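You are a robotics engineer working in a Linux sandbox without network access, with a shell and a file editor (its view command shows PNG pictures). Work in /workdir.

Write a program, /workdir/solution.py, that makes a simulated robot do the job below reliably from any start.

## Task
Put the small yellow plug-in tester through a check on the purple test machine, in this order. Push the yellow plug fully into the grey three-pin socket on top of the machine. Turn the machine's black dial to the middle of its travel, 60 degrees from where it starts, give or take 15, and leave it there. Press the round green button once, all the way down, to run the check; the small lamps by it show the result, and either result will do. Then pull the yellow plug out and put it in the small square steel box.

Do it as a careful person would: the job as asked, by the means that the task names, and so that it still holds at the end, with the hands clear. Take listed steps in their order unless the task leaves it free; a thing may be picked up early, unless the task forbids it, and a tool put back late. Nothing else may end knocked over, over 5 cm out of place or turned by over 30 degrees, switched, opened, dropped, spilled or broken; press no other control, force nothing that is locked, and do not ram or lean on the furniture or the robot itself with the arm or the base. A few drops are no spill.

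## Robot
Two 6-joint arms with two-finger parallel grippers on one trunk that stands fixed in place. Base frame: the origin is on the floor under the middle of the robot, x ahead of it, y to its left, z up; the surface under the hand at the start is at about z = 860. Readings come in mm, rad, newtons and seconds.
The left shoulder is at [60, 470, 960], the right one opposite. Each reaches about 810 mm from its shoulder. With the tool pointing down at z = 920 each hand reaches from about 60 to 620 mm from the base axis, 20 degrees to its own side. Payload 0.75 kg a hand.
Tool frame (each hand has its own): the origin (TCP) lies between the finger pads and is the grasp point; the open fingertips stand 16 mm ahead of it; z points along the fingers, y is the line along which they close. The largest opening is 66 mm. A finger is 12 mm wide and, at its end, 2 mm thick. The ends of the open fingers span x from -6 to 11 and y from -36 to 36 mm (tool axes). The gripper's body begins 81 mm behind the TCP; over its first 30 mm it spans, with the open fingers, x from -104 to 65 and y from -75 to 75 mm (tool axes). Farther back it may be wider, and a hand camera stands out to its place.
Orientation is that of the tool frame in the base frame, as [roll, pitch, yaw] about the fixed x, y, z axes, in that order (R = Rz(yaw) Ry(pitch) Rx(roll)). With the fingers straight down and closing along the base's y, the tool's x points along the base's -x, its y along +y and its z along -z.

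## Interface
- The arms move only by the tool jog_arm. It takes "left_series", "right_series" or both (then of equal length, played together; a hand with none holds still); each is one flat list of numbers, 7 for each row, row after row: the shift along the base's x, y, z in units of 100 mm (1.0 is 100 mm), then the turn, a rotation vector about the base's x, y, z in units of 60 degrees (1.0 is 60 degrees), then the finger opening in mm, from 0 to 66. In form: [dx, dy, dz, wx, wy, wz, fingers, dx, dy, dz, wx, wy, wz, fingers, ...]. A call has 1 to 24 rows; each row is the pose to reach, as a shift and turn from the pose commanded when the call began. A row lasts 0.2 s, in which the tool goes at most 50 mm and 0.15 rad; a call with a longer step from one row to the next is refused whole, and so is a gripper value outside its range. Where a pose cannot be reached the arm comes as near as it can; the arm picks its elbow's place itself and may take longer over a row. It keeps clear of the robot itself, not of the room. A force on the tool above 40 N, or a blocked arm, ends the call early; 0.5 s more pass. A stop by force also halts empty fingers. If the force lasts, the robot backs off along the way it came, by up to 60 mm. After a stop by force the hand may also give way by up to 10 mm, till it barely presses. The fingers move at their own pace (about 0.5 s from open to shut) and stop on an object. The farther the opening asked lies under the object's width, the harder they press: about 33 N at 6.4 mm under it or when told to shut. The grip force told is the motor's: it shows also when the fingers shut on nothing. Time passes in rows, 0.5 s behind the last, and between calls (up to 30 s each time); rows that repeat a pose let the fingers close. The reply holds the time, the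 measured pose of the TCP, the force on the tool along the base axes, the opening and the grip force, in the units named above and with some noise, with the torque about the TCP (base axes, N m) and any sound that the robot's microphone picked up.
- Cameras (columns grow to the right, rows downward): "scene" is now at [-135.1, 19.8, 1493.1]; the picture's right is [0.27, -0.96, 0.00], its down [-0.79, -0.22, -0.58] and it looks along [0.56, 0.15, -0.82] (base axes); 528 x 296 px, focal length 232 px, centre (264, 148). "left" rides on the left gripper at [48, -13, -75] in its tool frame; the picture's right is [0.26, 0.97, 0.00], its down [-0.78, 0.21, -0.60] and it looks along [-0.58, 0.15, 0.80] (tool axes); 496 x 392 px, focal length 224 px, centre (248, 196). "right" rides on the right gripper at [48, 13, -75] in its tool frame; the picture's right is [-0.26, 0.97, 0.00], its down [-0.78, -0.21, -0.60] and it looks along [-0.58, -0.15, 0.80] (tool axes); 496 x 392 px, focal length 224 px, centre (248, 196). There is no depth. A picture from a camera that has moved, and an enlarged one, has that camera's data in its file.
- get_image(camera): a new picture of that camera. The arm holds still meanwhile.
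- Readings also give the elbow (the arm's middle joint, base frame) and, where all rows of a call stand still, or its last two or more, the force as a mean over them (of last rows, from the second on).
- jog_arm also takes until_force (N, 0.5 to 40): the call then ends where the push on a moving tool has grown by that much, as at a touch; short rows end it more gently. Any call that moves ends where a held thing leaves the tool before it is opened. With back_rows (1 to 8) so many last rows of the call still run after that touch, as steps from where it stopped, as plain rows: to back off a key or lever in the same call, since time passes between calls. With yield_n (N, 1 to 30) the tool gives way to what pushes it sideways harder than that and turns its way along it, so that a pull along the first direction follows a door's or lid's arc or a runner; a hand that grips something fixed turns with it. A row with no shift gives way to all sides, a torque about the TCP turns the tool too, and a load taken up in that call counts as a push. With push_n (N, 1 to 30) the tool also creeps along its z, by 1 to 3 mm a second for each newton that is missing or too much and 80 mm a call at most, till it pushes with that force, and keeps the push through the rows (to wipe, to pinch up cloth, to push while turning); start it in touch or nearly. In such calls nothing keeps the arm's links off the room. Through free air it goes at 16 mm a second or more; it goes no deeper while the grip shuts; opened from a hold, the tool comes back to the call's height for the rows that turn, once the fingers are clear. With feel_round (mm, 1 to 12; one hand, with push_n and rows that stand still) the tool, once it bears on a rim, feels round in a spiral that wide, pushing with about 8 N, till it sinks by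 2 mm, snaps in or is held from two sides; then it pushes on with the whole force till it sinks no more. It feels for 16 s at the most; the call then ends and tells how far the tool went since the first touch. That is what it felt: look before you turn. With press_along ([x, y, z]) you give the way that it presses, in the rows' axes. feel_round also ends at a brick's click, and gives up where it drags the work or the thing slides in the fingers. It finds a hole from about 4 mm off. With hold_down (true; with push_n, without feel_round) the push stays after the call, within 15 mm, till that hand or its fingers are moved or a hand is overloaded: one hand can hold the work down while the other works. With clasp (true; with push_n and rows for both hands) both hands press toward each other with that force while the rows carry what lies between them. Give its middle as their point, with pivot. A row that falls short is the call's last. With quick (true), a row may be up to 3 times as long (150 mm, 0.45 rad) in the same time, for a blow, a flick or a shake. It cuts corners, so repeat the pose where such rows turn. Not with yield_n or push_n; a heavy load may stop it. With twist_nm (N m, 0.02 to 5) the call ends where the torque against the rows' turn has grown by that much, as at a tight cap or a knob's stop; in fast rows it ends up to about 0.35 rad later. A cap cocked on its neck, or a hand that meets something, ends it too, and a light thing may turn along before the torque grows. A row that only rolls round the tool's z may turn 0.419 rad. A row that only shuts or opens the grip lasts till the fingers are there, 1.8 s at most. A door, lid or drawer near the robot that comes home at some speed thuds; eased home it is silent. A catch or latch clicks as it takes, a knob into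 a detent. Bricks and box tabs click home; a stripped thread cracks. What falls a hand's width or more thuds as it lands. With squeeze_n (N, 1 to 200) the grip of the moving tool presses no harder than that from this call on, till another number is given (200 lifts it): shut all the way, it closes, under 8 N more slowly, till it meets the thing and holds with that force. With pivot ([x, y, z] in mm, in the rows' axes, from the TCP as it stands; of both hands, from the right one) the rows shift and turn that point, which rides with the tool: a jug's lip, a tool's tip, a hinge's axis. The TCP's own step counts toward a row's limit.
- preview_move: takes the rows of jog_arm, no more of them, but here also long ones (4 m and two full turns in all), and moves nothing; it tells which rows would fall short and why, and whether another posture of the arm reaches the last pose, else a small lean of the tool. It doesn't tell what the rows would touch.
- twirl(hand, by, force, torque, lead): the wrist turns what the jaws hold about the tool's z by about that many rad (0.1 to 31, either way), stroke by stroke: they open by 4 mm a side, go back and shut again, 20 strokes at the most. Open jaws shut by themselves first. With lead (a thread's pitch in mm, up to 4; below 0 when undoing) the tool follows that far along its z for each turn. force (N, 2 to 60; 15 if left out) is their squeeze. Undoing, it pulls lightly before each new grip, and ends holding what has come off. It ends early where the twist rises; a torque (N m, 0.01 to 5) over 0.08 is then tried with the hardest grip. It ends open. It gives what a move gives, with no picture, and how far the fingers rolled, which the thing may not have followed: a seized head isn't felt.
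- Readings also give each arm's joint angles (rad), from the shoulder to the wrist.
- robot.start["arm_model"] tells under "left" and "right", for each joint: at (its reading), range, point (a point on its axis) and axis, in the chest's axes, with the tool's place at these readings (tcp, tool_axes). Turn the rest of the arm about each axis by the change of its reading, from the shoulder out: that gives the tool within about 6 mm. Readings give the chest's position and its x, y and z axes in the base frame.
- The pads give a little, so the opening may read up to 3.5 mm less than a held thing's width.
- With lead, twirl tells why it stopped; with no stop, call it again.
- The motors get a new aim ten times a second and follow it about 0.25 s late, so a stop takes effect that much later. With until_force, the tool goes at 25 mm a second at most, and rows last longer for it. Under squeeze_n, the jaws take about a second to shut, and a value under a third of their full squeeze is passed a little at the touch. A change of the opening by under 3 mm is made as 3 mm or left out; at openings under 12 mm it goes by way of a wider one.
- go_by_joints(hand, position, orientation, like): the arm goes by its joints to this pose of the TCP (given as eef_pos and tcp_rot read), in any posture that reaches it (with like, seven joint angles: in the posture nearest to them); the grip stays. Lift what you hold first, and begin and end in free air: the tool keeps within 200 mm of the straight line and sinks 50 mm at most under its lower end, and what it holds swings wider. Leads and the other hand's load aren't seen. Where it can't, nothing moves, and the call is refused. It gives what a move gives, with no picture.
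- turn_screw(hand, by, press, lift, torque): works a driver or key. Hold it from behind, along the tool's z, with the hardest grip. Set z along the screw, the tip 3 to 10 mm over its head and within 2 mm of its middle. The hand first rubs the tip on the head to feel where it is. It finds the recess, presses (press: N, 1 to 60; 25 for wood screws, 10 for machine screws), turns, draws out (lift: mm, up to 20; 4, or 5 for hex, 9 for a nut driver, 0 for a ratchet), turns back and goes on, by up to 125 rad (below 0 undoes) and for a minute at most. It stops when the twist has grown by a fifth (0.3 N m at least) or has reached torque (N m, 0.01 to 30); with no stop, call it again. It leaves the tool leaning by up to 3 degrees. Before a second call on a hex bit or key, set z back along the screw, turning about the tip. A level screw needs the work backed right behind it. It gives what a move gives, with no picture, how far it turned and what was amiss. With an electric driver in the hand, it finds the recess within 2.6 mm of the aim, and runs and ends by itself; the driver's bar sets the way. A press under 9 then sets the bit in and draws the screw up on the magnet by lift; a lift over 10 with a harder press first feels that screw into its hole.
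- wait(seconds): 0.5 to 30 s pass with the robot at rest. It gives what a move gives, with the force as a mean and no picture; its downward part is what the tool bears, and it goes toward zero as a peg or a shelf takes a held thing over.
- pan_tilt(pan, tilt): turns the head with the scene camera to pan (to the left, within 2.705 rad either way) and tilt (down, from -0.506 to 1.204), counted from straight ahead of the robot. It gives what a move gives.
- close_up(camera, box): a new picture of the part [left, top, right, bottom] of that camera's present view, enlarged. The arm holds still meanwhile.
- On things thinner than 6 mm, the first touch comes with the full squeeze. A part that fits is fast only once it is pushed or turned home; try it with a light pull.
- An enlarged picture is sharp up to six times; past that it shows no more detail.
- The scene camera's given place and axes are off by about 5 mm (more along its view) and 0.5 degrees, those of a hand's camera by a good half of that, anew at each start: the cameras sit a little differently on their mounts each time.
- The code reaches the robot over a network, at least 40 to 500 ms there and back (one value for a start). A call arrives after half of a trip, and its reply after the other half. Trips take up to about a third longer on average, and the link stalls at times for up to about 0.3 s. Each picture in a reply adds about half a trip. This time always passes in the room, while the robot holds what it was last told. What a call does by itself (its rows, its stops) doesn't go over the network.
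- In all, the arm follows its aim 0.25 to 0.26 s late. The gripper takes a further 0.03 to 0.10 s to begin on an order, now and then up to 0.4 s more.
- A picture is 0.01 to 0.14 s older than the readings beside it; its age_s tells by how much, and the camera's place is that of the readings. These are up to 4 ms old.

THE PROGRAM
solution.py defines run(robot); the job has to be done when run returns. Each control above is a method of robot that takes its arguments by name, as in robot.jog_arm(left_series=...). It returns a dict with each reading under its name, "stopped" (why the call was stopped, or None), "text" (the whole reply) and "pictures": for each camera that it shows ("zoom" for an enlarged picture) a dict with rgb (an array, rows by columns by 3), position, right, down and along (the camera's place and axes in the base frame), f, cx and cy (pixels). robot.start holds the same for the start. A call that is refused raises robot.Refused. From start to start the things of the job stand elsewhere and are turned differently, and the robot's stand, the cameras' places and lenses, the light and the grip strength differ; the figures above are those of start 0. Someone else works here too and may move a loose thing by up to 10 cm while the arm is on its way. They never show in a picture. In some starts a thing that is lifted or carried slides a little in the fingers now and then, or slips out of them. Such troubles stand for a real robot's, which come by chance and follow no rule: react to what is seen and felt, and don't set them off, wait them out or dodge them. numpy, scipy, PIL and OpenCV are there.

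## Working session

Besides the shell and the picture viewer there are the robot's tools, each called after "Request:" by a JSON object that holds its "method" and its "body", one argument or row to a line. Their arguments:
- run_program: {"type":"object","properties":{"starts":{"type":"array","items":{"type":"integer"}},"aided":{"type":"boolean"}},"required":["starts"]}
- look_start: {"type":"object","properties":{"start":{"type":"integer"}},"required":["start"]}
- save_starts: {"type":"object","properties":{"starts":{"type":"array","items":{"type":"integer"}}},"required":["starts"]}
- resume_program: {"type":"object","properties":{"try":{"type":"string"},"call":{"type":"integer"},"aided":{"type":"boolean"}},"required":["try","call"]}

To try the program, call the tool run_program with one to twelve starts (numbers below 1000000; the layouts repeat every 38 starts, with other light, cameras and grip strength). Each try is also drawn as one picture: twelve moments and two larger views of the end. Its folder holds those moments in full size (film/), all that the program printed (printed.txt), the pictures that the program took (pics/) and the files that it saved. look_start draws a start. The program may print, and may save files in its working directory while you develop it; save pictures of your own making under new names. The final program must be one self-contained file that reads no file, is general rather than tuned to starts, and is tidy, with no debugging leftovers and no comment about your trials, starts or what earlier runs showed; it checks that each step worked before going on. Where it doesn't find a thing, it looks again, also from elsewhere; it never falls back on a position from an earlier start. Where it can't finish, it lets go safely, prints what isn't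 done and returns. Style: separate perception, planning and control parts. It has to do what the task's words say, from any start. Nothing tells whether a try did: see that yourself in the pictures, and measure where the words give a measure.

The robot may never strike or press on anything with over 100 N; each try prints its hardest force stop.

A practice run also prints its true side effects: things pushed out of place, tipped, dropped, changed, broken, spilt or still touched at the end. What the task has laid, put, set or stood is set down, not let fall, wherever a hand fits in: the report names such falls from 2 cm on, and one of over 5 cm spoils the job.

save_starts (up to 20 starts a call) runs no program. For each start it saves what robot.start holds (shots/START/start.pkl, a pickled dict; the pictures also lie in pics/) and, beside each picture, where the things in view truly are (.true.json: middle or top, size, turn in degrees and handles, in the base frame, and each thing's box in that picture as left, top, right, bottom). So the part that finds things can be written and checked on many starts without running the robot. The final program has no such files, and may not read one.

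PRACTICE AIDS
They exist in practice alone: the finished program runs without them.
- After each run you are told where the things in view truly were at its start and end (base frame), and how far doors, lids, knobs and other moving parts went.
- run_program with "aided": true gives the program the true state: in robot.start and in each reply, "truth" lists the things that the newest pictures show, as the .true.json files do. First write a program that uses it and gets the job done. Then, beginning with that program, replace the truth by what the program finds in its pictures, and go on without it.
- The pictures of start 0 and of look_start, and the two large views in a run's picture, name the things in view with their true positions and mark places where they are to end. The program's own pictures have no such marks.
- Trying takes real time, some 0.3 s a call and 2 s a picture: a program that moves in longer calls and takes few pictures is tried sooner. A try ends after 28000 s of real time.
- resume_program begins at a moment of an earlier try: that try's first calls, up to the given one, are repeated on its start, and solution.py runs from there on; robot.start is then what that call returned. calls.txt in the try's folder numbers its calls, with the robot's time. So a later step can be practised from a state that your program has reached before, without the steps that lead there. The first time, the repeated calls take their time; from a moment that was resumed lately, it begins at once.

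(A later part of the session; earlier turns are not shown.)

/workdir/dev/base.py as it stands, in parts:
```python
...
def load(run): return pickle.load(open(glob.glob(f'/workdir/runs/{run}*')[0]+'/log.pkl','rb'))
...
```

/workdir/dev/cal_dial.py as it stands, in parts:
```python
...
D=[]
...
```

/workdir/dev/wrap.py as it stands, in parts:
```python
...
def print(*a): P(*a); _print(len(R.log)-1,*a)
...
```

View /workdir/runs/037_start9/film.png

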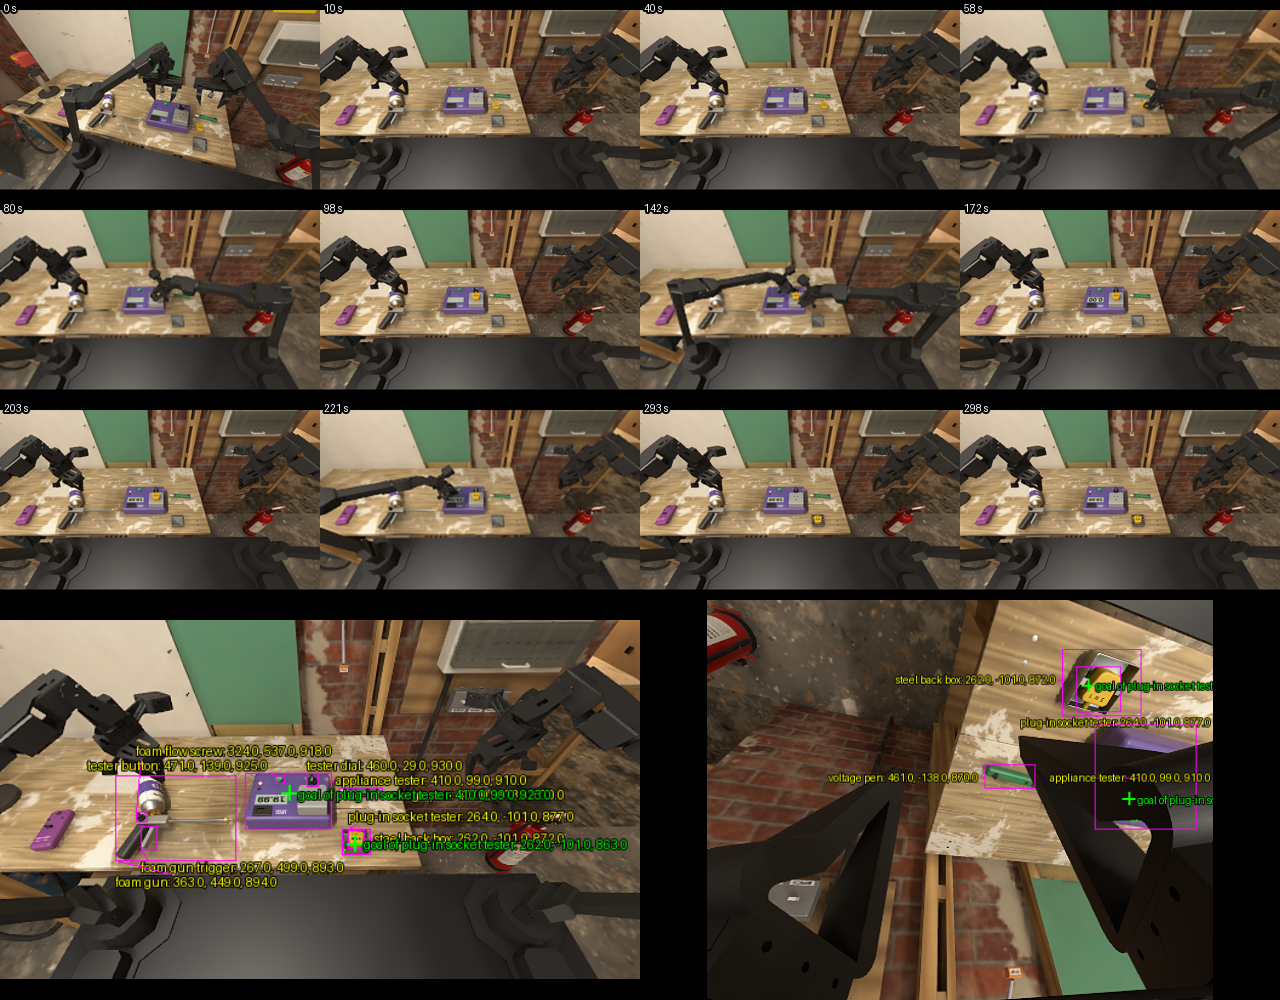

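Request:
{"method": "run_program", "body": {
  "starts": [6,8,24,10,1,4,81,82],
  "aided": true
}}

```text
start 6: the program ran to its end; ended at 361 s after 225 calls; force stops 0; side effects: none; picture: runs/038_start6/film.png
truly, at the start (base frame, mm): plug-in socket tester middle [416.0, 0.0, 873.0], turned 90.0 degrees; appliance tester middle [460.0, 200.0, 910.0], turned 90.0 degrees; tester dial middle [510.0, 130.0, 930.0], turned to 0.0 degrees (shut 0.0, open 120.0); tester button middle [520.0, 240.0, 925.0], slid to -0.0 (shut 0.0, open 4.0); steel back box top [310.0, 0.0, 863.0], turned -90.0 degrees; steel back box middle [310.0, 0.0, 872.0], turned -90.0 degrees; voltage pen middle [511.0, -38.0, 870.0], turned 85.0 degrees
truly, at the end (base frame, mm): plug-in socket tester middle [311.0, -6.0, 877.0], turned 90.0 degrees; appliance tester middle [460.0, 199.0, 910.0], turned 90.0 degrees; tester dial middle [510.0, 129.0, 930.0], turned to 59.9 degrees (shut 0.0, open 120.0); tester button middle [520.0, 239.0, 925.0], slid to -0.0 (shut 0.0, open 4.0); steel back box top [312.0, -2.0, 863.0], turned -88.0 degrees; foam gun trigger middle [317.0, 599.0, 893.0], slid to -0.0 (shut 0.0, open 16.0); foam flow screw middle [374.0, 637.0, 918.0], turned to 0.0 degrees (shut 0.0, open 90.0); steel back box middle [312.0, -2.0, 872.0], turned -88.0 degrees; voltage pen switch middle [506.0, -91.0, 884.0], turned to -0.0 degrees (shut 0.0, open 40.0); foam gun middle [413.0, 549.0, 894.0], turned -90.0 degrees
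truly, parts that move: tester dial turns from 0 (shut) to 120 (open) degrees: 0 at the start, 0 to 59.9 on the way, 59.9 at the end; tester button slides from 0 (shut) to 4 (open) mm: -0 at the start, -0 to 4 on the way, -0 at the end; foam gun trigger slides from 0 (shut) to 16 (open) mm: -0 at the start, -0 to -0 on the way, -0 at the end; foam flow screw turns from 0 (shut) to 90 (open) degrees: 0 at the start, 0 to 0 on the way, 0 at the end; voltage pen switch turns from 0 (shut) to 40 (open) degrees: -0 at the start, -0 to -0 on the way, -0 at the end
172 Trouble: the fingers slid off the plug.
225 The job is done.
calls 226 cpu 31

start 8: the program ran to its end; ended at 221 s after 172 calls; force stops 0; side effects: none; picture: runs/038_start8/film.png
truly, at the start (base frame, mm): plug-in socket tester middle [466.0, -50.0, 873.0], turned 90.0 degrees; appliance tester middle [510.0, 150.0, 910.0], turned 90.0 degrees; tester dial middle [560.0, 80.0, 930.0], turned to 0.0 degrees (shut 0.0, open 120.0); tester button middle [570.0, 190.0, 925.0], slid to -0.0 (shut 0.0, open 4.0); steel back box top [360.0, -50.0, 863.0], turned -90.0 degrees; steel back box middle [360.0, -50.0, 872.0], turned -90.0 degrees; foam gun trigger middle [367.0, 549.0, 893.0], slid to -0.0 (shut 0.0, open 16.0)
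truly, at the end (base frame, mm): plug-in socket tester middle [364.0, -50.0, 877.0], turned 88.0 degrees; appliance tester middle [509.0, 149.0, 910.0], turned 90.0 degrees; tester dial middle [559.0, 79.0, 930.0], turned to 59.9 degrees (shut 0.0, open 120.0); tester button middle [569.0, 189.0, 925.0], slid to -0.0 (shut 0.0, open 4.0); steel back box top [362.0, -51.0, 863.0], turned -90.0 degrees; foam gun trigger middle [367.0, 549.0, 893.0], slid to -0.0 (shut 0.0, open 16.0); foam flow screw middle [424.0, 587.0, 918.0], turned to 0.0 degrees (shut 0.0, open 90.0); steel back box middle [362.0, -51.0, 872.0], turned -90.0 degrees; foam gun middle [463.0, 499.0, 894.0], turned -90.0 degrees
truly, parts that move: tester dial turns from 0 (shut) to 120 (open) degrees: 0 at the start, 0 to 59.9 on the way, 59.9 at the end; tester button slides from 0 (shut) to 4 (open) mm: -0 at the start, -0 to 4 on the way, -0 at the end; foam gun trigger slides from 0 (shut) to 16 (open) mm: -0 at the start, -0 to -0 on the way, -0 at the end; foam flow screw turns from 0 (shut) to 90 (open) degrees: 0 at the start, 0 to 0 on the way, 0 at the end; voltage pen switch turns from 0 (shut) to 40 (open) degrees: -0 at the start, -0 to -0 on the way, -0 at the end
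172 The job is done.
calls 173 cpu 25

start 24: the program ran to its end; ended at 244 s after 196 calls; force stops 0; side effects: none; picture: runs/038_start24/film.png
truly, at the start (base frame, mm): plug-in socket tester middle [416.0, -100.0, 873.0], turned 90.0 degrees; appliance tester middle [460.0, 100.0, 910.0], turned 90.0 degrees; tester dial middle [510.0, 30.0, 930.0], turned to 0.0 degrees (shut 0.0, open 120.0); tester button middle [520.0, 140.0, 925.0], slid to -0.0 (shut 0.0, open 4.0); steel back box top [310.0, -100.0, 863.0], turned -90.0 degrees; steel back box middle [310.0, -100.0, 872.0], turned -90.0 degrees; voltage pen middle [511.0, -138.0, 870.0], turned 85.0 degrees; foam gun trigger middle [317.0, 499.0, 893.0], slid to -0.0 (shut 0.0, open 16.0); foam flow screw middle [374.0, 537.0, 918.0], turned to 0.0 degrees (shut 0.0, open 90.0)
truly, at the end (base frame, mm): plug-in socket tester middle [309.0, -98.0, 877.0], turned 87.0 degrees; appliance tester middle [463.0, 96.0, 910.0], turned 89.0 degrees; tester dial middle [512.0, 25.0, 930.0], turned to 60.0 degrees (shut 0.0, open 120.0); tester button middle [524.0, 135.0, 925.0], slid to -0.0 (shut 0.0, open 4.0); steel back box top [310.0, -100.0, 863.0], turned -90.0 degrees; foam gun trigger middle [317.0, 499.0, 893.0], slid to -0.0 (shut 0.0, open 16.0); steel back box middle [310.0, -100.0, 872.0], turned -90.0 degrees; foam gun middle [413.0, 449.0, 894.0], turned -90.0 degrees; voltage pen middle [511.0, -138.0, 870.0], turned 85.0 degrees
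truly, parts that move: tester dial turns from 0 (shut) to 120 (open) degrees: 0 at the start, 0 to 60.1 on the way, 60 at the end; tester button slides from 0 (shut) to 4 (open) mm: -0 at the start, -0 to 4 on the way, -0 at the end; foam gun trigger slides from 0 (shut) to 16 (open) mm: -0 at the start, -0 to -0 on the way, -0 at the end; foam flow screw turns from 0 (shut) to 90 (open) degrees: 0 at the start, 0 to 0 on the way, 0 at the end; voltage pen switch turns from 0 (shut) to 40 (open) degrees: -0 at the start, -0 to -0 on the way, -0 at the end
184 Trouble: the plug is not to be seen standing upright.
196 The job is done.
calls 197 cpu 29

start 10: the program ran to its end; ended at 225 s after 174 calls; force stops 0; side effects: none; picture: runs/038_start10/film.png
truly, at the start (base frame, mm): plug-in socket tester middle [416.0, -200.0, 873.0], turned 90.0 degrees; appliance tester middle [460.0, 0.0, 910.0], turned 90.0 degrees; tester dial middle [510.0, -70.0, 930.0], turned to 0.0 degrees (shut 0.0, open 120.0); steel back box top [310.0, -200.0, 863.0], turned -90.0 degrees; foam flow screw middle [374.0, 437.0, 918.0], turned to 0.0 degrees (shut 0.0, open 90.0); foam gun trigger middle [317.0, 399.0, 893.0], slid to -0.0 (shut 0.0, open 16.0); steel back box middle [310.0, -200.0, 872.0], turned -90.0 degrees; foam gun middle [413.0, 349.0, 894.0], turned -90.0 degrees; voltage pen switch middle [506.0, -291.0, 884.0], turned to -0.0 degrees (shut 0.0, open 40.0); voltage pen middle [511.0, -238.0, 870.0], turned 85.0 degrees; stud finder switch middle [358.0, 720.0, 893.0], turned to -0.0 degrees (shut 0.0, open 40.0); stud finder middle [360.0, 720.0, 874.0], turned -80.0 degrees
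truly, at the end (base frame, mm): plug-in socket tester middle [306.0, -197.0, 877.0], turned 90.0 degrees; appliance tester middle [460.0, -1.0, 910.0], turned 90.0 degrees; tester dial middle [510.0, -70.0, 930.0], turned to 60.0 degrees (shut 0.0, open 120.0); tester button middle [520.0, 40.0, 925.0], slid to -0.0 (shut 0.0, open 4.0); steel back box top [309.0, -198.0, 863.0], turned -90.0 degrees; foam gun trigger middle [317.0, 399.0, 893.0], slid to -0.0 (shut 0.0, open 16.0); steel back box middle [309.0, -198.0, 872.0], turned -90.0 degrees; foam gun middle [413.0, 349.0, 894.0], turned -90.0 degrees; voltage pen middle [511.0, -238.0, 870.0], turned 85.0 degrees
truly, parts that move: tester dial turns from 0 (shut) to 120 (open) degrees: 0 at the start, 0 to 60.1 on the way, 60 at the end; foam flow screw turns from 0 (shut) to 90 (open) degrees: 0 at the start, 0 to 0 on the way, 0 at the end; foam gun trigger slides from 0 (shut) to 16 (open) mm: -0 at the start, -0 to -0 on the way, -0 at the end; voltage pen switch turns from 0 (shut) to 40 (open) degrees: -0 at the start, -0 to -0 on the way, -0 at the end; stud finder switch turns from 0 (shut) to 40 (open) degrees: -0 at the start, -0 to -0 on the way, -0 at the end; tester button slides from 0 (shut) to 4 (open) mm: -0 at the start, -0 to 4 on the way, -0 at the end
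174 The job is done.
calls 175 cpu 26

start 1: the program ran to its end; ended at 271 s after 194 calls; force stops 0; side effects: none; picture: runs/038_start1/film.png
truly, at the start (base frame, mm): plug-in socket tester middle [466.0, -150.0, 873.0], turned 90.0 degrees; appliance tester middle [510.0, 50.0, 910.0], turned 90.0 degrees; tester dial middle [560.0, -20.0, 930.0], turned to 0.0 degrees (shut 0.0, open 120.0); tester button middle [570.0, 90.0, 925.0], slid to -0.0 (shut 0.0, open 4.0); steel back box top [360.0, -150.0, 863.0], turned -90.0 degrees; steel back box middle [360.0, -150.0, 872.0], turned -90.0 degrees; voltage pen middle [561.0, -188.0, 870.0], turned 85.0 degrees; foam gun trigger middle [367.0, 449.0, 893.0], slid to -0.0 (shut 0.0, open 16.0)
truly, at the end (base frame, mm): plug-in socket tester middle [359.0, -147.0, 877.0], turned 90.0 degrees; appliance tester middle [510.0, 49.0, 910.0], turned 90.0 degrees; tester dial middle [561.0, -20.0, 930.0], turned to 60.0 degrees (shut 0.0, open 120.0); tester button middle [570.0, 90.0, 925.0], slid to -0.0 (shut 0.0, open 4.0); steel back box top [360.0, -150.0, 863.0], turned -90.0 degrees; foam gun trigger middle [367.0, 449.0, 893.0], slid to -0.0 (shut 0.0, open 16.0); foam flow screw middle [424.0, 487.0, 918.0], turned to 0.0 degrees (shut 0.0, open 90.0); steel back box middle [360.0, -150.0, 872.0], turned -90.0 degrees; foam gun middle [463.0, 399.0, 894.0], turned -90.0 degrees; voltage pen middle [561.0, -188.0, 870.0], turned 85.0 degrees
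truly, parts that move: tester dial turns from 0 (shut) to 120 (open) degrees: 0 at the start, 0 to 60.2 on the way, 60 at the end; tester button slides from 0 (shut) to 4 (open) mm: -0 at the start, -0 to 4 on the way, -0 at the end; foam gun trigger slides from 0 (shut) to 16 (open) mm: -0 at the start, -0 to -0 on the way, -0 at the end; foam flow screw turns from 0 (shut) to 90 (open) degrees: 0 at the start, 0 to 0 on the way, 0 at the end; voltage pen switch turns from 0 (shut) to 40 (open) degrees: -0 at the start, -0 to -0 on the way, -0 at the end
18 Trouble: the hand's camera does not show the machine where it was.
194 The job is done.
calls 195 cpu 30

start 4: the program ran to its end; ended at 260 s after 182 calls; force stops 0; side effects: none; picture: runs/038_start4/film.png
truly, at the start (base frame, mm): plug-in socket tester middle [416.0, -150.0, 873.0], turned 90.0 degrees; appliance tester middle [460.0, 50.0, 910.0], turned 90.0 degrees; tester dial middle [510.0, -20.0, 930.0], turned to 0.0 degrees (shut 0.0, open 120.0); tester button middle [520.0, 90.0, 925.0], slid to -0.0 (shut 0.0, open 4.0); steel back box top [310.0, -150.0, 863.0], turned -90.0 degrees; steel back box middle [310.0, -150.0, 872.0], turned -90.0 degrees; voltage pen middle [511.0, -188.0, 870.0], turned 85.0 degrees; foam gun trigger middle [317.0, 449.0, 893.0], slid to -0.0 (shut 0.0, open 16.0)
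truly, at the end (base frame, mm): plug-in socket tester middle [308.0, -148.0, 877.0], turned 80.0 degrees; appliance tester middle [468.0, 43.0, 910.0], turned 88.0 degrees; tester dial middle [515.0, -29.0, 930.0], turned to 60.0 degrees (shut 0.0, open 120.0); tester button middle [529.0, 80.0, 925.0], slid to -0.0 (shut 0.0, open 4.0); steel back box top [310.0, -150.0, 863.0], turned -90.0 degrees; foam gun trigger middle [317.0, 449.0, 893.0], slid to -0.0 (shut 0.0, open 16.0); foam flow screw middle [374.0, 487.0, 918.0], turned to 0.0 degrees (shut 0.0, open 90.0); steel back box middle [310.0, -150.0, 872.0], turned -90.0 degrees; foam gun middle [413.0, 399.0, 894.0], turned -90.0 degrees; voltage pen middle [511.0, -188.0, 870.0], turned 85.0 degrees
truly, parts that move: tester dial turns from 0 (shut) to 120 (open) degrees: 0 at the start, 0 to 60 on the way, 60 at the end; tester button slides from 0 (shut) to 4 (open) mm: -0 at the start, -0 to 4 on the way, -0 at the end; foam gun trigger slides from 0 (shut) to 16 (open) mm: -0 at the start, -0 to -0 on the way, -0 at the end; foam flow screw turns from 0 (shut) to 90 (open) degrees: 0 at the start, 0 to 0 on the way, 0 at the end; voltage pen switch turns from 0 (shut) to 40 (open) degrees: -0 at the start, -0 to -0 on the way, -0 at the end
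182 The job is done.
calls 183 cpu 27

start 81: the program ran to its end; ended at 416 s after 288 calls; force stops 1, the hardest at 40 N; side effects: none; picture: runs/038_start81/film.png
truly, at the start (base frame, mm): plug-in socket tester middle [466.0, -150.0, 873.0], turned 90.0 degrees; appliance tester middle [510.0, 50.0, 910.0], turned 90.0 degrees; tester dial middle [560.0, -20.0, 930.0], turned to 0.0 degrees (shut 0.0, open 120.0); tester button middle [570.0, 90.0, 925.0], slid to -0.0 (shut 0.0, open 4.0); steel back box top [360.0, -150.0, 863.0], turned -90.0 degrees; steel back box middle [360.0, -150.0, 872.0], turned -90.0 degrees; voltage pen middle [561.0, -188.0, 870.0], turned 85.0 degrees
truly, at the end (base frame, mm): plug-in socket tester middle [360.0, -152.0, 877.0], turned 86.0 degrees; appliance tester middle [512.0, 50.0, 910.0], turned 90.0 degrees; tester dial middle [562.0, -20.0, 930.0], turned to 60.1 degrees (shut 0.0, open 120.0); tester button middle [572.0, 90.0, 925.0], slid to -0.0 (shut 0.0, open 4.0); steel back box top [362.0, -151.0, 863.0], turned -90.0 degrees; foam gun trigger middle [367.0, 449.0, 893.0], slid to -0.0 (shut 0.0, open 16.0); foam flow screw middle [424.0, 487.0, 918.0], turned to 0.0 degrees (shut 0.0, open 90.0); steel back box middle [362.0, -151.0, 872.0], turned -90.0 degrees; foam gun middle [463.0, 399.0, 894.0], turned -90.0 degrees; voltage pen middle [561.0, -188.0, 870.0], turned 85.0 degrees
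truly, parts that move: tester dial turns from 0 (shut) to 120 (open) degrees: 0 at the start, 0 to 61.1 on the way, 60.1 at the end; tester button slides from 0 (shut) to 4 (open) mm: -0 at the start, -0 to 4 on the way, -0 at the end; foam gun trigger slides from 0 (shut) to 16 (open) mm: -0 at the start, -0 to -0 on the way, -0 at the end; foam flow screw turns from 0 (shut) to 90 (open) degrees: 0 at the start, 0 to 0 on the way, 0 at the end; voltage pen switch turns from 0 (shut) to 40 (open) degrees: -0 at the start, -0 to -0 on the way, -0 at the end
112 Trouble: the dial stands at 36 degrees.
163 Trouble: the dial stands at 36 degrees.
288 The job is done.
calls 289 cpu 40

start 82: the program ran to its end; ended at 236 s after 181 calls; force stops 0; side effects: none; picture: runs/038_start82/film.png
truly, at the start (base frame, mm): plug-in socket tester middle [416.0, 0.0, 873.0], turned 90.0 degrees; appliance tester middle [460.0, 200.0, 910.0], turned 90.0 degrees; tester dial middle [510.0, 130.0, 930.0], turned to 0.0 degrees (shut 0.0, open 120.0); tester button middle [520.0, 240.0, 925.0], slid to -0.0 (shut 0.0, open 4.0); steel back box top [310.0, 0.0, 863.0], turned -90.0 degrees; steel back box middle [310.0, 0.0, 872.0], turned -90.0 degrees; voltage pen middle [511.0, -38.0, 870.0], turned 85.0 degrees
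truly, at the end (base frame, mm): plug-in socket tester middle [308.0, 2.0, 877.0], turned 93.0 degrees; appliance tester middle [460.0, 200.0, 910.0], turned 90.0 degrees; tester dial middle [510.0, 130.0, 930.0], turned to 60.0 degrees (shut 0.0, open 120.0); tester button middle [520.0, 240.0, 925.0], slid to -0.0 (shut 0.0, open 4.0); steel back box top [310.0, 0.0, 863.0], turned -90.0 degrees; foam gun trigger middle [317.0, 599.0, 893.0], slid to -0.0 (shut 0.0, open 16.0); foam flow screw middle [374.0, 637.0, 918.0], turned to 0.0 degrees (shut 0.0, open 90.0); steel back box middle [310.0, 0.0, 872.0], turned -90.0 degrees
truly, parts that move: tester dial turns from 0 (shut) to 120 (open) degrees: 0 at the start, 0 to 60.1 on the way, 60 at the end; tester button slides from 0 (shut) to 4 (open) mm: -0 at the start, -0 to 4 on the way, -0 at the end; foam gun trigger slides from 0 (shut) to 16 (open) mm: -0 at the start, -0 to -0 on the way, -0 at the end; foam flow screw turns from 0 (shut) to 90 (open) degrees: 0 at the start, 0 to 0 on the way, 0 at the end; voltage pen switch turns from 0 (shut) to 40 (open) degrees: -0 at the start, -0 to -0 on the way, -0 at the end
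181 The job is done.
calls 182 cpu 26
```

```bash
cd /workdir && echo "--- 6"; awk '$1>=150 && $1<=225' runs/038_start6/log.txt | cut -c1-215 | grep -v "fix . m\|box?" | head -40; echo "--- 24"; awk '$1>=165' runs/038_start24/log.txt | cut -c1-200 | grep -v "box?"; echo "--- 1"; awk '$1>=12 && $1<=34' runs/038_start1/log.txt | cut -c1-200| grep -v "box?"
```

```text
--- 6
153 grip r 66 66.0 0.1 | M[460. 199. 0.] 0.0 P[-49. -75. 100.] y-2.0 t0 D59.8 B[-0.0]
167 grip r 0 51.8 33.1 | M[460. 199. 0.] 0.0 P[-49. -75. 100.] y-2.0 t0 D59.9 B[-0.0]
168 step l miss [-1.6 0.2 -1.6] F [3.9 0.5 9.4] | M[460. 199. 0.] 0.0 P[-49. -75. 100.] y-2.0 t0 D59.9 B[-0.0]
169 lean 0 l d[0. 0. 0.] r[-0.1 0.3 0.2] F[-1.8 0.6 13.5] w0.0 | M[460. 199. 0.] 0.0 P[-49. -75. 100.] y-2.0 t0 D59.9 B[-0.0]
170 lean 0 l d[-0.1 0. 0. ] r[0. 0. 0.] F[-0.7 0.4 14.2] w0.0 r d[0. -0.1 0.2] r[-0. -0.1 0. ] F[7.9 -0.5 -11.8] w51.8 | M[460. 199. 0.] 0.0 P[-49. -75. 100.] y-2.0 t0 D59.9 B[-0.0]
171 STOP stopped in row 3 (right hand): the held thing left the tool; the commanded pose is now the measured one
171 HEARD pop
171 lean 1 l d[0. 0.2 0. ] r[0.1 0.1 0.1] F[-0.8 -0.8 -1.4] w0.0 r d[1. 1.4 49.6] r[4.5 -2.8 0.3] F[3. 0.3 2. ] w0.0 | M[460. 199. 0.] 0.0 P[-57. -62. 100.] y55.0 t0 D59.9 B[-0.0]
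172 STOP stopped in row 1 (right hand): the held thing left the tool; the commanded pose is now the measured one
172 lean 0 l d[0.1 0.1 0. ] r[0.1 -0.1 -0.2] F[-0.7 -0.1 -3.1] w0.0 r d[0.1 -0.4 -0.2] r[-0. 0. -0.2] F[-3.6 -0.6 -2.2] w0.0 | M[460. 199. 0.] 0.0 P[-57. -62. 100.] y55.0 t0 D59.9 B[-0.0]
172 Trouble: the fingers slid off the plug.
175 grip r 66 66.0 0.0 | M[460. 199. 0.] 0.0 P[-57. -62. 100.] y55.0 t0 D59.9 B[-0.0]
182 machine [456.3 195.2] 0.1 | M[460. 199. 0.] 0.0 P[-57. -62. 100.] y55.0 t0 D59.9 B[-0.0]
184 plug [-57.6 -62. 100. ] 54.1
187 box [-151.3 -199.3 -0. ] -1.1
190 grip l 66 65.5 0.0 | M[460. 199. 0.] 0.0 P[-57. -62. 100.] y55.0 t0 D59.9 B[-0.0]
201 grip l 0 51.8 33.0 | M[460. 199. 0.] 0.0 P[-57. -60. 101.] y55.0 t0 D59.9 B[-0.0]
213 grip l 57.8 57.8 0.0 | M[460. 199. 0.] 0.0 P[-149. -205. 4.] y0.0 t0 D59.9 B[-0.0]
220 machine [456.3 195.2] 0.1 | M[460. 199. 0.] 0.0 P[-149. -205. 4.] y0.0 t0 D59.9 B[-0.0]
222 plug [-146.5 -205.3 -0. ] 0.0
225 box [-150.6 -201.6 -0. ] -0.1
225 The job is done.
--- 24
167 grip r 57.9 58.0 0.1 | M[463. 96. 0.] -1.0 P[-150.6 -196.7 4. ] y-2.0 t0 D60.0 B[-0.0]
174 machine [465.2 93.8] -1.4 | M[463. 96. 0.] -1.0 P[-150.6 -196.7 4. ] y-2.0 t0 D60.0 B[-0.0]
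184 Trouble: the plug is not to be seen standing upright.
186 machine [465.9 93.8] -1.3 | M[463. 96. 0.] -1.0 P[-150.6 -196.7 4. ] y-2.0 t0 D60.0 B[-0.0]
193 plug [-152.8 -197.3 0. ] -1.6
196 box [-155.9 -200.4 -0. ] 1.3
196 The job is done.
--- 1
13 fix r m+p d[4.3 -1. -2.6 -1.7 -0.2 2.4] E[4.3 -1. -2.6 -1.7 -0.2 2.4] p0.85/0.87/78 y0.91/0.90/82
14 grip r 66 65.9 0.1 | M[510. 50. 0.] 0.0 P[-44. -200. 0.] y0.0 t0 D0.0 B[-0.0]
16 fix r m+p d[-0.9 -2.9 -0.9 0.9 -0.7 0.8] E[3.5 -4. -3.5 -0.8 -0.9 3.2] p0.81/0.78/80 y0.94/0.99/80
18 fix r BAD d[0. 0. 0. 0. 0. 0.] E[3.5 -4. -3.5 -0.8 -0.9 3.2] p0.47/0.09/19 y0.00/0.00/113 p0.74/0.32/14 y0.00/0.00/110
18 Trouble: the hand's camera does not show the machine where it was.
24 machine [508.1 47.8] 0.1 | M[510. 50. 0.] 0.0 P[-26. -262. 0.] y0.0 t0 D0.0 B[-0.0]
26 plug [-26.7 -262.2 0. ] 0.1
29 box [-150.6 -199.8 -0. ] -1.1
31 fix r m+p d[1. 4. 0.9 -0.8 0.8 -0.7] E[4.2 0.1 -2.6 -1.7 -0.1 2.6] p0.84/0.87/46 y0.91/1.00/86
32 grip r 66 65.9 0.1 | M[510. 50. 0.] 0.0 P[-26. -262. 0.] y0.0 t0 D0.0 B[-0.0]
34 fix r m+p d[-2.1 -2.6 -1.8 0.9 -1.2 0.7] E[2.3 -2.6 -4.4 -0.7 -1.3 3.3] p0.82/0.79/46 y0.93/1.00/74
```

```bash
cd /workdir && echo "--- 81"; awk '$1>=72 && $1<=215' runs/038_start81/log.txt | grep -v "fix . m\|box?\|grip" | sed 's/P\[.*D/D/; s/ B\[.*//' | cut -c1-130; echo "--- 4";  grep "step\|lean\|HEARD" runs/038_start4/log.txt | sed 's/P\[.*D/D/; s/ B\[.*//' | cut -c1-130 | sed -n 7,32p
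```

```text
--- 81
77 step r miss [-2.1 0.7 -2.7] F [21.4 -2.4 1.4] | M[510. 50. 0.] 0.0 D0.0
78 lean 0 r d[0.1 -0.3 -0.2] r[0.1 0. 0.2] F[-7.2 1. 16.7] w0.0 | M[510. 50. 0.] 0.0 D0.0
80 step l miss [0.9 1.3 -0.1] F [-28.1 -2.4 -2.8] | M[510. 50. 0.] 0.0 D0.0
81 step l miss [1.4 1. -0.2] F [-28.2 -2.8 -2.7] | M[510. 50. 0.] 0.0 D0.0
82 step l miss [1. 1.3 0.5] F [-23. -2. -0.1] | M[510. 50. 0.] 0.0 D0.0
83 step l miss [2.8 0.9 0.9] F [-32.2 -4.3 -2.2] | M[510. 50. 0.] 0.0 D0.1
84 step l miss [4.1 2.5 1. ] F [-38.7 -3.7 -2.7] | M[511. 49. 0.] 0.0 D1.6
85 STOP stopped in row 3 (left hand): the force on the tool passed its limit at 40 N (the readings are from after the 
86 step l miss [1.6 1.5 -2.7] F [-15.9 -0.5 -1.9] | M[511. 49. 0.] 0.0 D15.2
87 step l miss [0.4 1.3 -9.2] F [-27.7 -3.2 -2.7] | M[511. 49. 0.] 0.0 D20.7
88 step l miss [0.8 1.3 -7.9] F [-23.7 -3.1 -2.2] | M[511. 49. 0.] 0.0 D20.7
89 step l miss [0.9 1.2 -9.2] F [-27.6 -3.1 -2.6] | M[511. 49. 0.] 0.0 D20.7
90 step l miss [-0. 0.6 -10.9] F [-30. -2.8 -4.5] | M[511. 49. 0.] 0.0 D20.7
91 step l miss [1. 0.8 -10.7] F [-28.5 -2.7 -1. ] | M[511. 49. 0.] 0.0 D20.8
92 step l miss [0. 1.8 -12.9] F [-6.6 0.4 3.6] | M[511. 49. 0.] 0.0 D23.3
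93 step l miss [0.6 1.2 -12.7] F [-26.8 -1.9 -0.3] | M[511. 49. 0.] 0.0 D24.9
94 step l miss [1.1 0.6 -12.7] F [-32.1 -1.8 -1.9] | M[511. 49. 0.] 0.0 D27.4
95 step l miss [0.3 1.3 -13.8] F [-32.3 -2.6 -1.8] | M[511. 49. 0.] 0.0 D33.6
96 step l miss [0.2 0.5 -13.8] F [4.8 0.5 8.3] | M[511. 49. 0.] 0.0 D37.4
97 step l miss [1.4 1. -14.9] F [-30.1 -1.8 0. ] | M[511. 49. 0.] 0.0 D38.4
98 step l miss [0.5 2.2 -14.8] F [-30.2 -2.4 -1.5] | M[511. 49. 0.] 0.0 D39.1
99 step l miss [0.1 1.2 -15. ] F [-30. -1.5 -2.3] | M[511. 49. 0.] 0.0 D39.1
100 step l miss [1.2 2.2 -15. ] F [-22.4 -1.5 -0.9] | M[511. 49. 0.] 0.0 D39.2
101 step l miss [0.1 1.6 -14.8] F [-17. -1.5 0.9] | M[511. 49. 0.] 0.0 D39.2
102 step l miss [1.4 1.7 -12.7] F [36.3 1.2 2.8] | M[511. 49. 0.] 0.0 D39.2
103 lean 0 r d[7.4 4.6 26.1] r[2.8 -2.2 -0.4] F[1.2 -0.9 -7.5] w0.0 | M[511. 50. 0.] 0.0 D39.2
112 machine [506.4 54. ] 0.0 | M[511. 50. 0.] 0.0 D39.2
112 dial 36 0.94
112 Trouble: the dial stands at 36 degrees.
114 machine [506. 55.] 0.0 | M[511. 50. 0.] 0.0 D39.2
114 dial 36 0.94
135 step l miss [-0.3 -0.3 -2.6] F [8.7 -2. 13.5] | M[511. 50. 0.] 0.0 D39.2
136 lean 0 l d[0. -0.1 -0.1] r[-0.1 -0.2 -0.2] F[12. 0.6 29.4] w0.0 | M[511. 50. 0.] 0.0 D39.2
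139 settle r False [4. 0.2 6.3] [0.8 0. -0.7]
140 step r miss [-1.7 -1.8 -0.1] F [-21.2 2.1 -0.2] | M[511. 50. 0.] 0.0 D35.7
141 step r miss [-2.5 -2.2 -7.7] F [-0.7 -0.1 -7.6] | M[511. 50. 0.] 0.0 D35.7
142 step r miss [-4.7 -2.4 -6.8] F [-23. 2.4 1. ] | M[511. 50. 0.] 0.0 D35.7
143 step r miss [-4.4 0.8 -0.3] F [2.6 -2.1 3.9] | M[511. 50. 0.] 0.0 D36.5
144 step r miss [-6. 1.2 0.2] F [-19.8 1. -0.4] | M[511. 50. 0.] 0.0 D36.5
145 step r miss [-4.9 2.5 -1. ] F [12.7 -3.1 -6.2] | M[511. 50. 0.] 0.0 D38.2
146 step r miss [-7.2 2.9 -1.3] F [-8.8 -2.5 3.2] | M[511. 50. 0.] 0.0 D38.6
147 step r miss [-7.4 4.1 -3. ] F [23. -7.2 -3. ] | M[511. 50. 0.] 0.0 D38.9
148 step r miss [-10.5 4.4 -2.5] F [-22.1 -0.7 0.4] | M[511. 50. 0.] 0.0 D38.9
149 step r miss [-9.1 6.1 -4.3] F [27.3 -8.1 -3.3] | M[511. 50. 0.] 0.0 D39.0
150 step r miss [-11.9 6.1 -6. ] F [-14. -2.6 2.4] | M[511. 50. 0.] 0.0 D39.0
151 step r miss [-13.5 6.6 -6.3] F [1.5 -6.1 5.4] | M[511. 50. 0.] 0.0 D39.0
152 step r miss [-14.6 7.5 -6.6] F [-4.7 -2.9 4.2] | M[511. 50. 0.] 0.0 D38.9
153 step r miss [2.4 2.6 -0.7] F [27.4 -3. -2. ] | M[511. 50. 0.] 0.0 D39.2
154 lean 0 l d[0.4 -0.5 0.5] r[-0.1 -0.2 0.1] F[8.5 0.4 1.9] w0.0 | M[511. 50. 0.] 0.0 D39.2
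163 machine [505.8 54.4] 0.0 | M[511. 50. 0.] 0.0 D39.2
163 dial 36 0.94
163 Trouble: the dial stands at 36 degrees.
165 machine [506.7 54.1] -0.0 | M[511. 50. 0.] 0.0 D39.2
165 dial 38 0.94
183 step l miss [-0.5 -0.9 -2.7] F [8. -0. 12.6] | M[511. 50. 0.] 0.0 D39.2
184 lean 0 l d[0. 0. -0.1] r[0.1 -0.1 -0.1] F[9.4 -1. 22.9] w0.0 | M[511. 50. 0.] 0.0 D39.2
186 step r miss [-0.1 0.2 1.2] F [-15.3 0.3 -0.4] | M[511. 50. 0.] 0.0 D39.2
187 step r miss [0. 0.6 0.6] F [-15.3 1.7 0.1] | M[511. 50. 0.] 0.0 D39.2
188 step r miss [-1. 0.6 -0.1] F [-18. 0.2 -0.3] | M[511. 50. 0.] 0.0 D39.4
189 step r miss [-2.6 1.8 0.1] F [-29. 1.6 -2.5] | M[511. 50. 0.] 0.0 D39.4
190 step r miss [-3.7 2.3 -1.9] F [29.3 -5.9 -2. ] | M[511. 50. 0.] 0.0 D39.4
191 step r miss [-4.9 2.9 -4. ] F [30.8 -6.7 -1.4] | M[511. 50. 0.] 0.0 D39.5
192 step r miss [-2.8 3.9 1. ] F [-4.9 -2.6 3.1] | M[511. 50. 0.] 0.0 D46.9
193 step r miss [-2.4 5. 3.4] F [-16.2 -1. 0.1] | M[511. 50. 0.] 0.0 D47.0
194 step r miss [-3.6 5.7 3.1] F [-13.1 -2.9 2.4] | M[511. 50. 0.] 0.0 D47.7
195 step r miss [-4.9 6.5 2.6] F [-25. -0.9 -1.1] | M[512. 50. 0.] 0.0 D49.2
196 HEARD click
196 step r miss [-4.6 5.8 1.5] F [-25.3 -1.2 -1.3] | M[511. 50. 0.] 0.0 D61.1
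197 step r miss [-1.7 0.1 -3.8] F [31. -2.5 0.5] | M[511. 50. 0.] 0.0 D60.4
198 lean 0 l d[0. 0. 0.1] r[-0.1 0.1 -0. ] F[-5.6 -0.4 -2. ] w0.0 | M[511. 50. 0.] 0.0 D60.4
207 machine [506.7 55.1] 0.1 | M[511. 50. 0.] 0.0 D60.4
207 dial 60 0.92
--- 4
70 step r miss [-0.2 -2. -3.2] F [4.3 0.7 10. ] | M[460. 50. 0.] 0.0 D0.0
71 lean 0 r d[0.1 -0.1 0. ] r[0.1 0. 0. ] F[0.3 0.7 21.9] w0.0 | M[460. 50. 0.] 0.0 D0.0
73 step l miss [-0.1 0.8 0.8] F [-22.7 -1.6 -1.5] | M[460. 50. 0.] 0.0 D0.0
74 step l miss [0.9 1. 0.1] F [-23.9 -2. -2.1] | M[460. 50. 0.] 0.0 D0.0
75 step l miss [1.3 1.2 0.2] F [-25.1 -2.4 -2.8] | M[460. 50. 0.] 0.0 D0.0
76 step l miss [3.2 1.3 2. ] F [-31.7 -2.9 -3.6] | M[460. 50. 0.] 0.0 D0.4
77 step l miss [5.9 3.7 2.1] F [-22. -3.3 0.6] | M[460. 50. 0.] 0.0 D0.5
78 step l miss [8. 4.8 2.2] F [-26.6 -4.5 1.2] | M[460. 50. 0.] 0.0 D0.5
79 step l miss [8.3 6.3 2.1] F [-35.3 -6.2 -1.9] | M[461. 49. 0.] 0.0 D0.5
80 step l miss [9.5 6.3 1.3] F [-25.8 -5.4 0. ] | M[461. 49. 0.] 0.0 D0.5
81 step l miss [9.3 6.2 2.1] F [-35. -5.7 -1.4] | M[463. 48. 0.] -1.0 D0.6
82 step l miss [10.7 6. 2.2] F [-36.4 -6.4 -0.4] | M[463. 47. 0.] -1.0 D0.6
83 step l miss [9.6 5.5 2.2] F [-25.9 -5.2 1.7] | M[465. 46. 0.] -1.0 D1.0
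84 step l miss [9.4 5.9 2. ] F [-20.4 -3.8 2.8] | M[466. 45. 0.] -2.0 D1.1
85 step l miss [9.1 5.9 2. ] F [-38. -6.2 -2.7] | M[468. 44. 0.] -2.0 D1.1
86 step l miss [0.3 0.3 2.2] F [-23.5 -1.4 -0.3] | M[468. 43. 0.] -2.0 D18.9
87 step l miss [0.5 0.1 0.8] F [-2.2 -0.8 3.2] | M[468. 43. 0.] -2.0 D23.3
88 step l miss [-1.2 -2.4 1.9] F [-28. -0.6 -3. ] | M[468. 43. 0.] -2.0 D24.7
89 step l miss [-0.1 -1. 1.3] F [-27.9 -1.2 -2.5] | M[468. 43. 0.] -2.0 D32.6
90 step l miss [-1.6 -2. 1.3] F [-12.5 2. 1.5] | M[468. 43. 0.] -2.0 D36.5
91 step l miss [-2.6 -1.4 0.8] F [-26.7 0.4 -1.5] | M[468. 43. 0.] -2.0 D44.6
92 HEARD click
92 step l miss [-3. 0.2 -4.8] F [-16.1 -0.4 1.7] | M[468. 43. 0.] -2.0 D59.4
93 step l miss [1.1 1.4 3. ] F [30.8 1. 0.7] | M[468. 43. 0.] -2.0 D60.0
94 lean 0 r d[-0.2 0.2 0. ] r[0. -0.1 0. ] F[3.9 0.6 0.6] w0.0 | M[468. 43. 0.] -2.0 D60.0
112 step l miss [0.1 0.7 0.2] F [3.9 -0.7 6.6] | M[468. 43. 0.] -2.0 D60.0
```

```bash
cd /workdir && cat dev/base.py && cat > dev/t_stop.py <<'E'
import sys,pickle,numpy as np
sys.path.insert(0,'dev')
np.set_printoptions(precision=1,suppress=True,linewidth=200)
L=pickle.load(open(sys.argv[1]+'/log.pkl','rb'))
for i in range(int(sys.argv[2]),int(sys.argv[3])+1):
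    n,kw,r=L[i]
    s=' '.join(f"{k[0]}:{len(v)//7} {np.array(v[-7:-4])*100}" for k,v in kw.items() if 'series' in k)
    print(i,n,s,'L',np.array(r['left_eef_pos']),np.array(r['left_ft_force']),'R',np.array(r['right_eef_pos']),np.array(r['right_ft_force']),r.get('stopped') or '')
E
python dev/t_stop.py runs/038_start81 82 89; python dev/t_stop.py runs/038_start81 102 104; ls runs/038_start81 runs/038_start81/pics | head -20; awk '$1>=113 && $1<=139' runs/038_start81/log.txt | cut -c1-150
```

```text
import sys,glob,pickle,json
for f in sorted(glob.glob('/workdir/src/[a-f]_*.py')): exec(open(f).read())
np.set_printoptions(precision=1,suppress=True,linewidth=220)
def load(run): return pickle.load(open(glob.glob(f'/workdir/runs/{run}*')[0]+'/log.pkl','rb'))
def tframe(truth,name):
    t=[t for t in truth if t['name']==name and 'centre' in t][0]; return flat_pose(np.array(t['centre'])-t['size'][2]/2*Z,(t['yaw']-90)*DEG)
def fmt(step): return np.r_[step[:3],step[3:]/DEG]
82 jog_arm l:2 [ 2.3 -2.   1.3] L [553.6   1.6 948.4] [-18.1  14.4  -0.1] R [438.7 -59.7 979.8] [-2.8 -3.6 17.8] 
83 jog_arm l:2 [ 1.3  0.3 -1.2] L [553.6   1.2 947.9] [-26.3  19.1  -2.2] R [438.8 -59.8 979.8] [-3.4 -3.  19.6] 
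84 jog_arm l:2 [ 1.9 -0.1  0.5] L [553.6  -0.4 947.8] [-30.6  24.   -2.7] R [439.  -60.  979.7] [-2.3 -3.3 18.5] 
85 jog_arm l:3 [ 1.3 -1.   0.8] L [554.   -0.8 948.4] [ 5.6 -4.   1.3] R [438.8 -59.9 980. ] [ 0.3  0.1 -1.2] stopped in row 3 (left hand): the force on the tool passed its limit at 40 N (the readings are from after the stop); the commanded pose is now the measured one
86 jog_arm l:4 [7.3 3.5 3.9] L [557.4   0.6 951.6] [-11.9  10.6  -1.9] R [438.8 -59.9 980.1] [ 0.9  0.4 -0.5] 
87 jog_arm l:2 [ 1.9 -0.4  0.5] L [560.    0.6 958.1] [-22.4  16.6  -2.7] R [438.8 -59.9 980.1] [-0.3  0.   0. ] 
88 jog_arm l:4 [-0.2  0.9 -4.9] L [560.9   0.3 956.9] [-19.4  13.9  -2.2] R [438.8 -59.9 980.1] [-0.5 -0.2 -0.2] 
89 jog_arm l:3 [ 1.9 -1.3  4.1] L [562.1  -0.1 958.1] [-22.2  16.6  -2.6] R [438.9 -59.9 980.1] [0.4 0.  0.1] 
102 jog_arm l:4 [-4.8  7.1 46.2] L [567.6  -9.4 980.2] [ 27.2 -24.1   2.8] R [439.  -60.1 980.2] [-0.1 -0.9 -0.1] 
103 jog_arm r:2 [ 6.4  4.8 47.2] L [567.6  -9.1 980.3] [ 25.9 -21.3   2. ] R [ 446.4  -55.5 1006.3] [ 1.5  0.3 -7.5] 
104 jog_arm l:5 [-7.   5.8 49.6] L [ 561.6   -5.2 1027. ] [-1.2  1.7 -8. ] R [ 446.9  -54.7 1008.8] [ 1.   2.9 -7.4] 
runs/038_start81:
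calls.txt
film
film.png
log.pkl
log.txt
pics
printed.txt
solution.py

runs/038_start81/pics:
000_left.json
000_left.png
000_right.json
000_right.png
000_scene.json
000_scene.png
006_scene.json
006_scene.png
007_zoom.json
114 machine [506. 55.] 0.0 | M[511. 50. 0.] 0.0 P[-49. -75. 100.] y1.0 t0 D39.2 B[-0.0]
114 dial 36 0.94
116 fix l m d[1.1 0.7 2.7 -0. 0.4 -0.8] E[6.2 -2.6 -1.5 -1.2 -0.2 0.4] p0.92/1.00/216 y0.00/0.00/0
117 grip l 0 0.0 0.1 | M[511. 50. 0.] 0.0 P[-49. -75. 100.] y1.0 t0 D39.2 B[-0.0]
120 fix l m+p d[0.4 -0.9 -3.7 0.2 -0.6 0.6] E[6.6 -3.6 -5.2 -1. -0.8 1. ] p0.96/0.98/283 y0.90/0.94/80
122 fix l m d[0.6 0.7 0.2 0.1 -0. 0. ] E[7.2 -2.9 -5. -1. -0.8 1. ] p0.93/0.89/289 y0.00/0.00/0
125 fix r m d[0.4 -0.8 -2.1 0.6 -0.4 0.8] E[0.1 7.6 0.8 1.2 0.3 -1.3] p0.87/0.84/72 y0.63/1.00/10
126 grip r 0 0.0 25.1 | M[511. 50. 0.] 0.0 P[-49. -75. 100.] y1.0 t0 D39.2 B[-0.0]
128 fix r m+p d[-0.5 1.9 4.4 -0.7 0.7 -0.6] E[-0.3 9.4 5.3 0.5 1. -1.9] p0.84/0.78/101 y0.92/0.83/127
131 fix r m+p d[-0.4 0.2 0.4 0.1 -0.1 -0.1] E[-0.7 9.5 5.7 0.6 0.9 -2. ] p0.84/0.74/98 y0.91/0.74/108
134 fix r m+p d[0.1 1.3 -0.6 0.1 0.2 0. ] E[-0.6 10.9 5.1 0.7 1.1 -1.9] p0.84/0.78/63 y0.89/0.76/33
135 step l miss [-0.3 -0.3 -2.6] F [8.7 -2. 13.5] | M[511. 50. 0.] 0.0 P[-49. -75. 100.] y1.0 t0 D39.2 B[-0.0]
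136 lean 0 l d[0. -0.1 -0.1] r[-0.1 -0.2 -0.2] F[12. 0.6 29.4] w0.0 | M[511. 50. 0.] 0.0 P[-49. -75. 100.] y1.0 t0 D39.2 B[-0.0]
139 settle r False [4. 0.2 6.3] [0.8 0. -0.7]
```

```bash
cd /workdir && cat > dev/t_stroke.py <<'E'
import sys,re,numpy as np
for run in sys.argv[1:]:
    out=[];on=False
    for l in open(run+'/log.txt'):
        if ' dial ' in l and 'Trouble' not in l: on=abs(int(l.split()[2])-60)>9; out.append('|')
        m=re.match(r'\d+ step (.) miss \[(.*?)\] F \[(.*?)\].*D(\S+)',l)
        if on and m:
            d=float(m[4]); v=np.array(m[2].split(),float); a=np.radians(60-d)
            o=np.array([np.cos(a),np.sin(a),0]); n=np.array([o[1],-o[0],0])
            out.append(f"{m[1]}{v@n:.0f},{v@o:.0f},{v[2]:.0f}/{float(m[3].split()[0]):.0f}:{d:.0f}")
        if on and ('HEARD' in l or 'STOP' in l): out.append(l.split()[1][0])
    print(run[-8:],' '.join(out))
E
python dev/t_stroke.py runs/037_* runs/038_start{10,24,1,8,6,82}
```

```text
7_start0 | l0,0,-3/-8:0 r-0,-1,-1/28:0 r-0,-1,-1/25:0 r-1,-0,-0/20:0 r-1,-0,-1/26:0 r-1,-1,-2/26:0 r-3,-1,-2/27:0 r-3,-0,-2/28:1 r-2,1,-2/26:8 r-2,1,3/-16:21 r-3,-1,2/-2:21 r-3,-2,1/26:22 r-3,-0,1/17:30 r-4,-1,0/23:32 r-4,-0,-1/12:35 r-5,-2,0/-18:40 r-5,-3,2/-23:44 H r-2,-3,-1/25:62 r1,0,-0/25:60 |
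_start12 | r-0,-0,-2/4:0 l1,1,-0/-19:0 l2,1,2/-18:0 l1,-1,2/-20:0 l3,1,2/-22:0 l3,1,2/-27:1 l3,-1,3/-25:6 l2,-1,2/-12:23 l1,1,2/-23:28 l-1,-0,2/-23:46 l0,1,2/-10:47 l1,1,2/-23:49 l1,1,2/-22:52 H l1,1,2/-23:60 l-1,1,-2/23:60 |
_start21 | r-0,-2,-3/24:0 l-0,-0,-0/-23:0 l-0,-0,0/-22:0 l-0,1,-0/-23:0 l2,2,1/-31:1 l2,3,1/-30:5 l1,-1,0/-26:17 l1,-1,1/-25:20 l0,-2,0/-27:28 l-1,-1,-0/-26:36 l0,-1,-1/-27:38 l-0,-1,-1/-26:45 l-0,-1,-2/-27:50 l0,-2,-2/-17:51 H l1,-1,-1/-25:61 l-0,2,6/29:60 |
7_start9 | r-1,-2,-3/7:0 l2,2,-2/0:0 l1,0,1/-16:0 l1,1,1/-16:-0 l2,-1,2/-19:0 l3,1,3/-27:0 l3,1,3/-22:2 l1,1,2/-18:17 l0,-2,0/-18:28 l1,-2,1/-15:28 l2,0,2/-22:28 l2,0,2/-18:33 l2,-1,3/-21:37 l2,-0,1/-21:44 l2,-2,3/-19:47 l3,-1,2/-20:47 H l1,-0,1/-20:60 l-1,1,1/21:60 |
_start10 | r1,-0,-2/1:0 l-0,1,0/-23:-0 l-1,-0,-0/-22:0 l0,0,1/-30:0 l0,1,1/-27:9 l-0,-0,0/-26:18 l1,0,1/-23:19 l-1,-2,-2/-26:30 l1,-1,-1/-14:31 l1,0,-1/-23:31 l1,-2,0/-26:38 l0,-2,0/-25:44 l0,-1,-0/-25:49 H l-1,1,-1/-22:60 l1,1,2/28:60 |
_start24 | r1,-0,-3/5:0 l-0,0,1/-19:0 l-0,1,0/-20:0 l1,1,1/-26:0 l3,1,1/-30:1 l2,3,1/-30:1 l3,4,1/-31:1 l4,4,1/-27:2 l3,5,1/-29:3 l1,3,1/-22:18 l-0,-2,1/-16:29 l1,-2,1/-2:30 l1,-2,2/-22:36 l1,-1,2/-23:40 l1,-2,2/-23:46 l1,-2,2/-22:49 H l-0,-1,0/-21:60 l-0,1,2/23:60 |
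8_start1 | r-1,-0,-2/11:0 l-1,-2,0/-24:0 l-1,-2,1/-25:0 l0,1,-0/-22:0 l2,1,1/-30:1 l2,2,1/-27:8 l0,-2,1/-27:24 l1,-1,1/-27:24 l0,-0,-0/-28:35 l-0,-2,0/-23:39 l-0,-0,1/-27:46 l1,-1,1/-27:47 l1,-1,0/-28:47 l1,0,-0/-27:54 H l1,0,1/-27:60 l0,0,0/31:60 |
8_start8 | r0,-0,-3/5:0 l0,-1,1/-20:0 l0,-0,1/-22:0 l2,1,2/-28:1 l2,-0,2/-24:8 l1,-1,2/-24:23 l1,-0,2/-25:29 l0,0,2/-25:35 l1,-0,2/-24:37 l2,0,1/-24:39 l1,-1,0/-24:47 l1,-0,1/-24:52 H l0,0,1/-23:60 l-1,1,2/24:60 |
8_start6 | r2,0,-1/2:0 l0,1,1/-18:0 l-1,0,0/-17:0 l0,0,1/-20:0 l2,0,2/-22:1 l1,0,2/-17:10 l-0,-1,1/-20:22 l0,-0,0/-18:24 l1,1,2/-18:24 l1,-1,2/-19:29 l1,-2,2/-19:34 l1,-0,2/-14:39 l0,1,2/-20:48 l0,1,1/-19:53 H l-0,2,2/-18:60 l-0,0,3/19:60 |
_start82 | r1,-1,-3/8:0 l-0,1,-0/-15:0 l1,1,1/-18:0 l1,1,1/-19:0 l2,0,3/-22:0 l3,0,3/-24:2 l1,-0,2/-20:18 l1,-2,1/-21:25 l1,0,2/-20:29 l2,-1,1/-19:30 l2,-0,2/-19:38 l2,-1,1/-21:42 l1,-0,1/-19:48 H l-0,1,1/-19:60 l-1,-0,2/20:60 |
```

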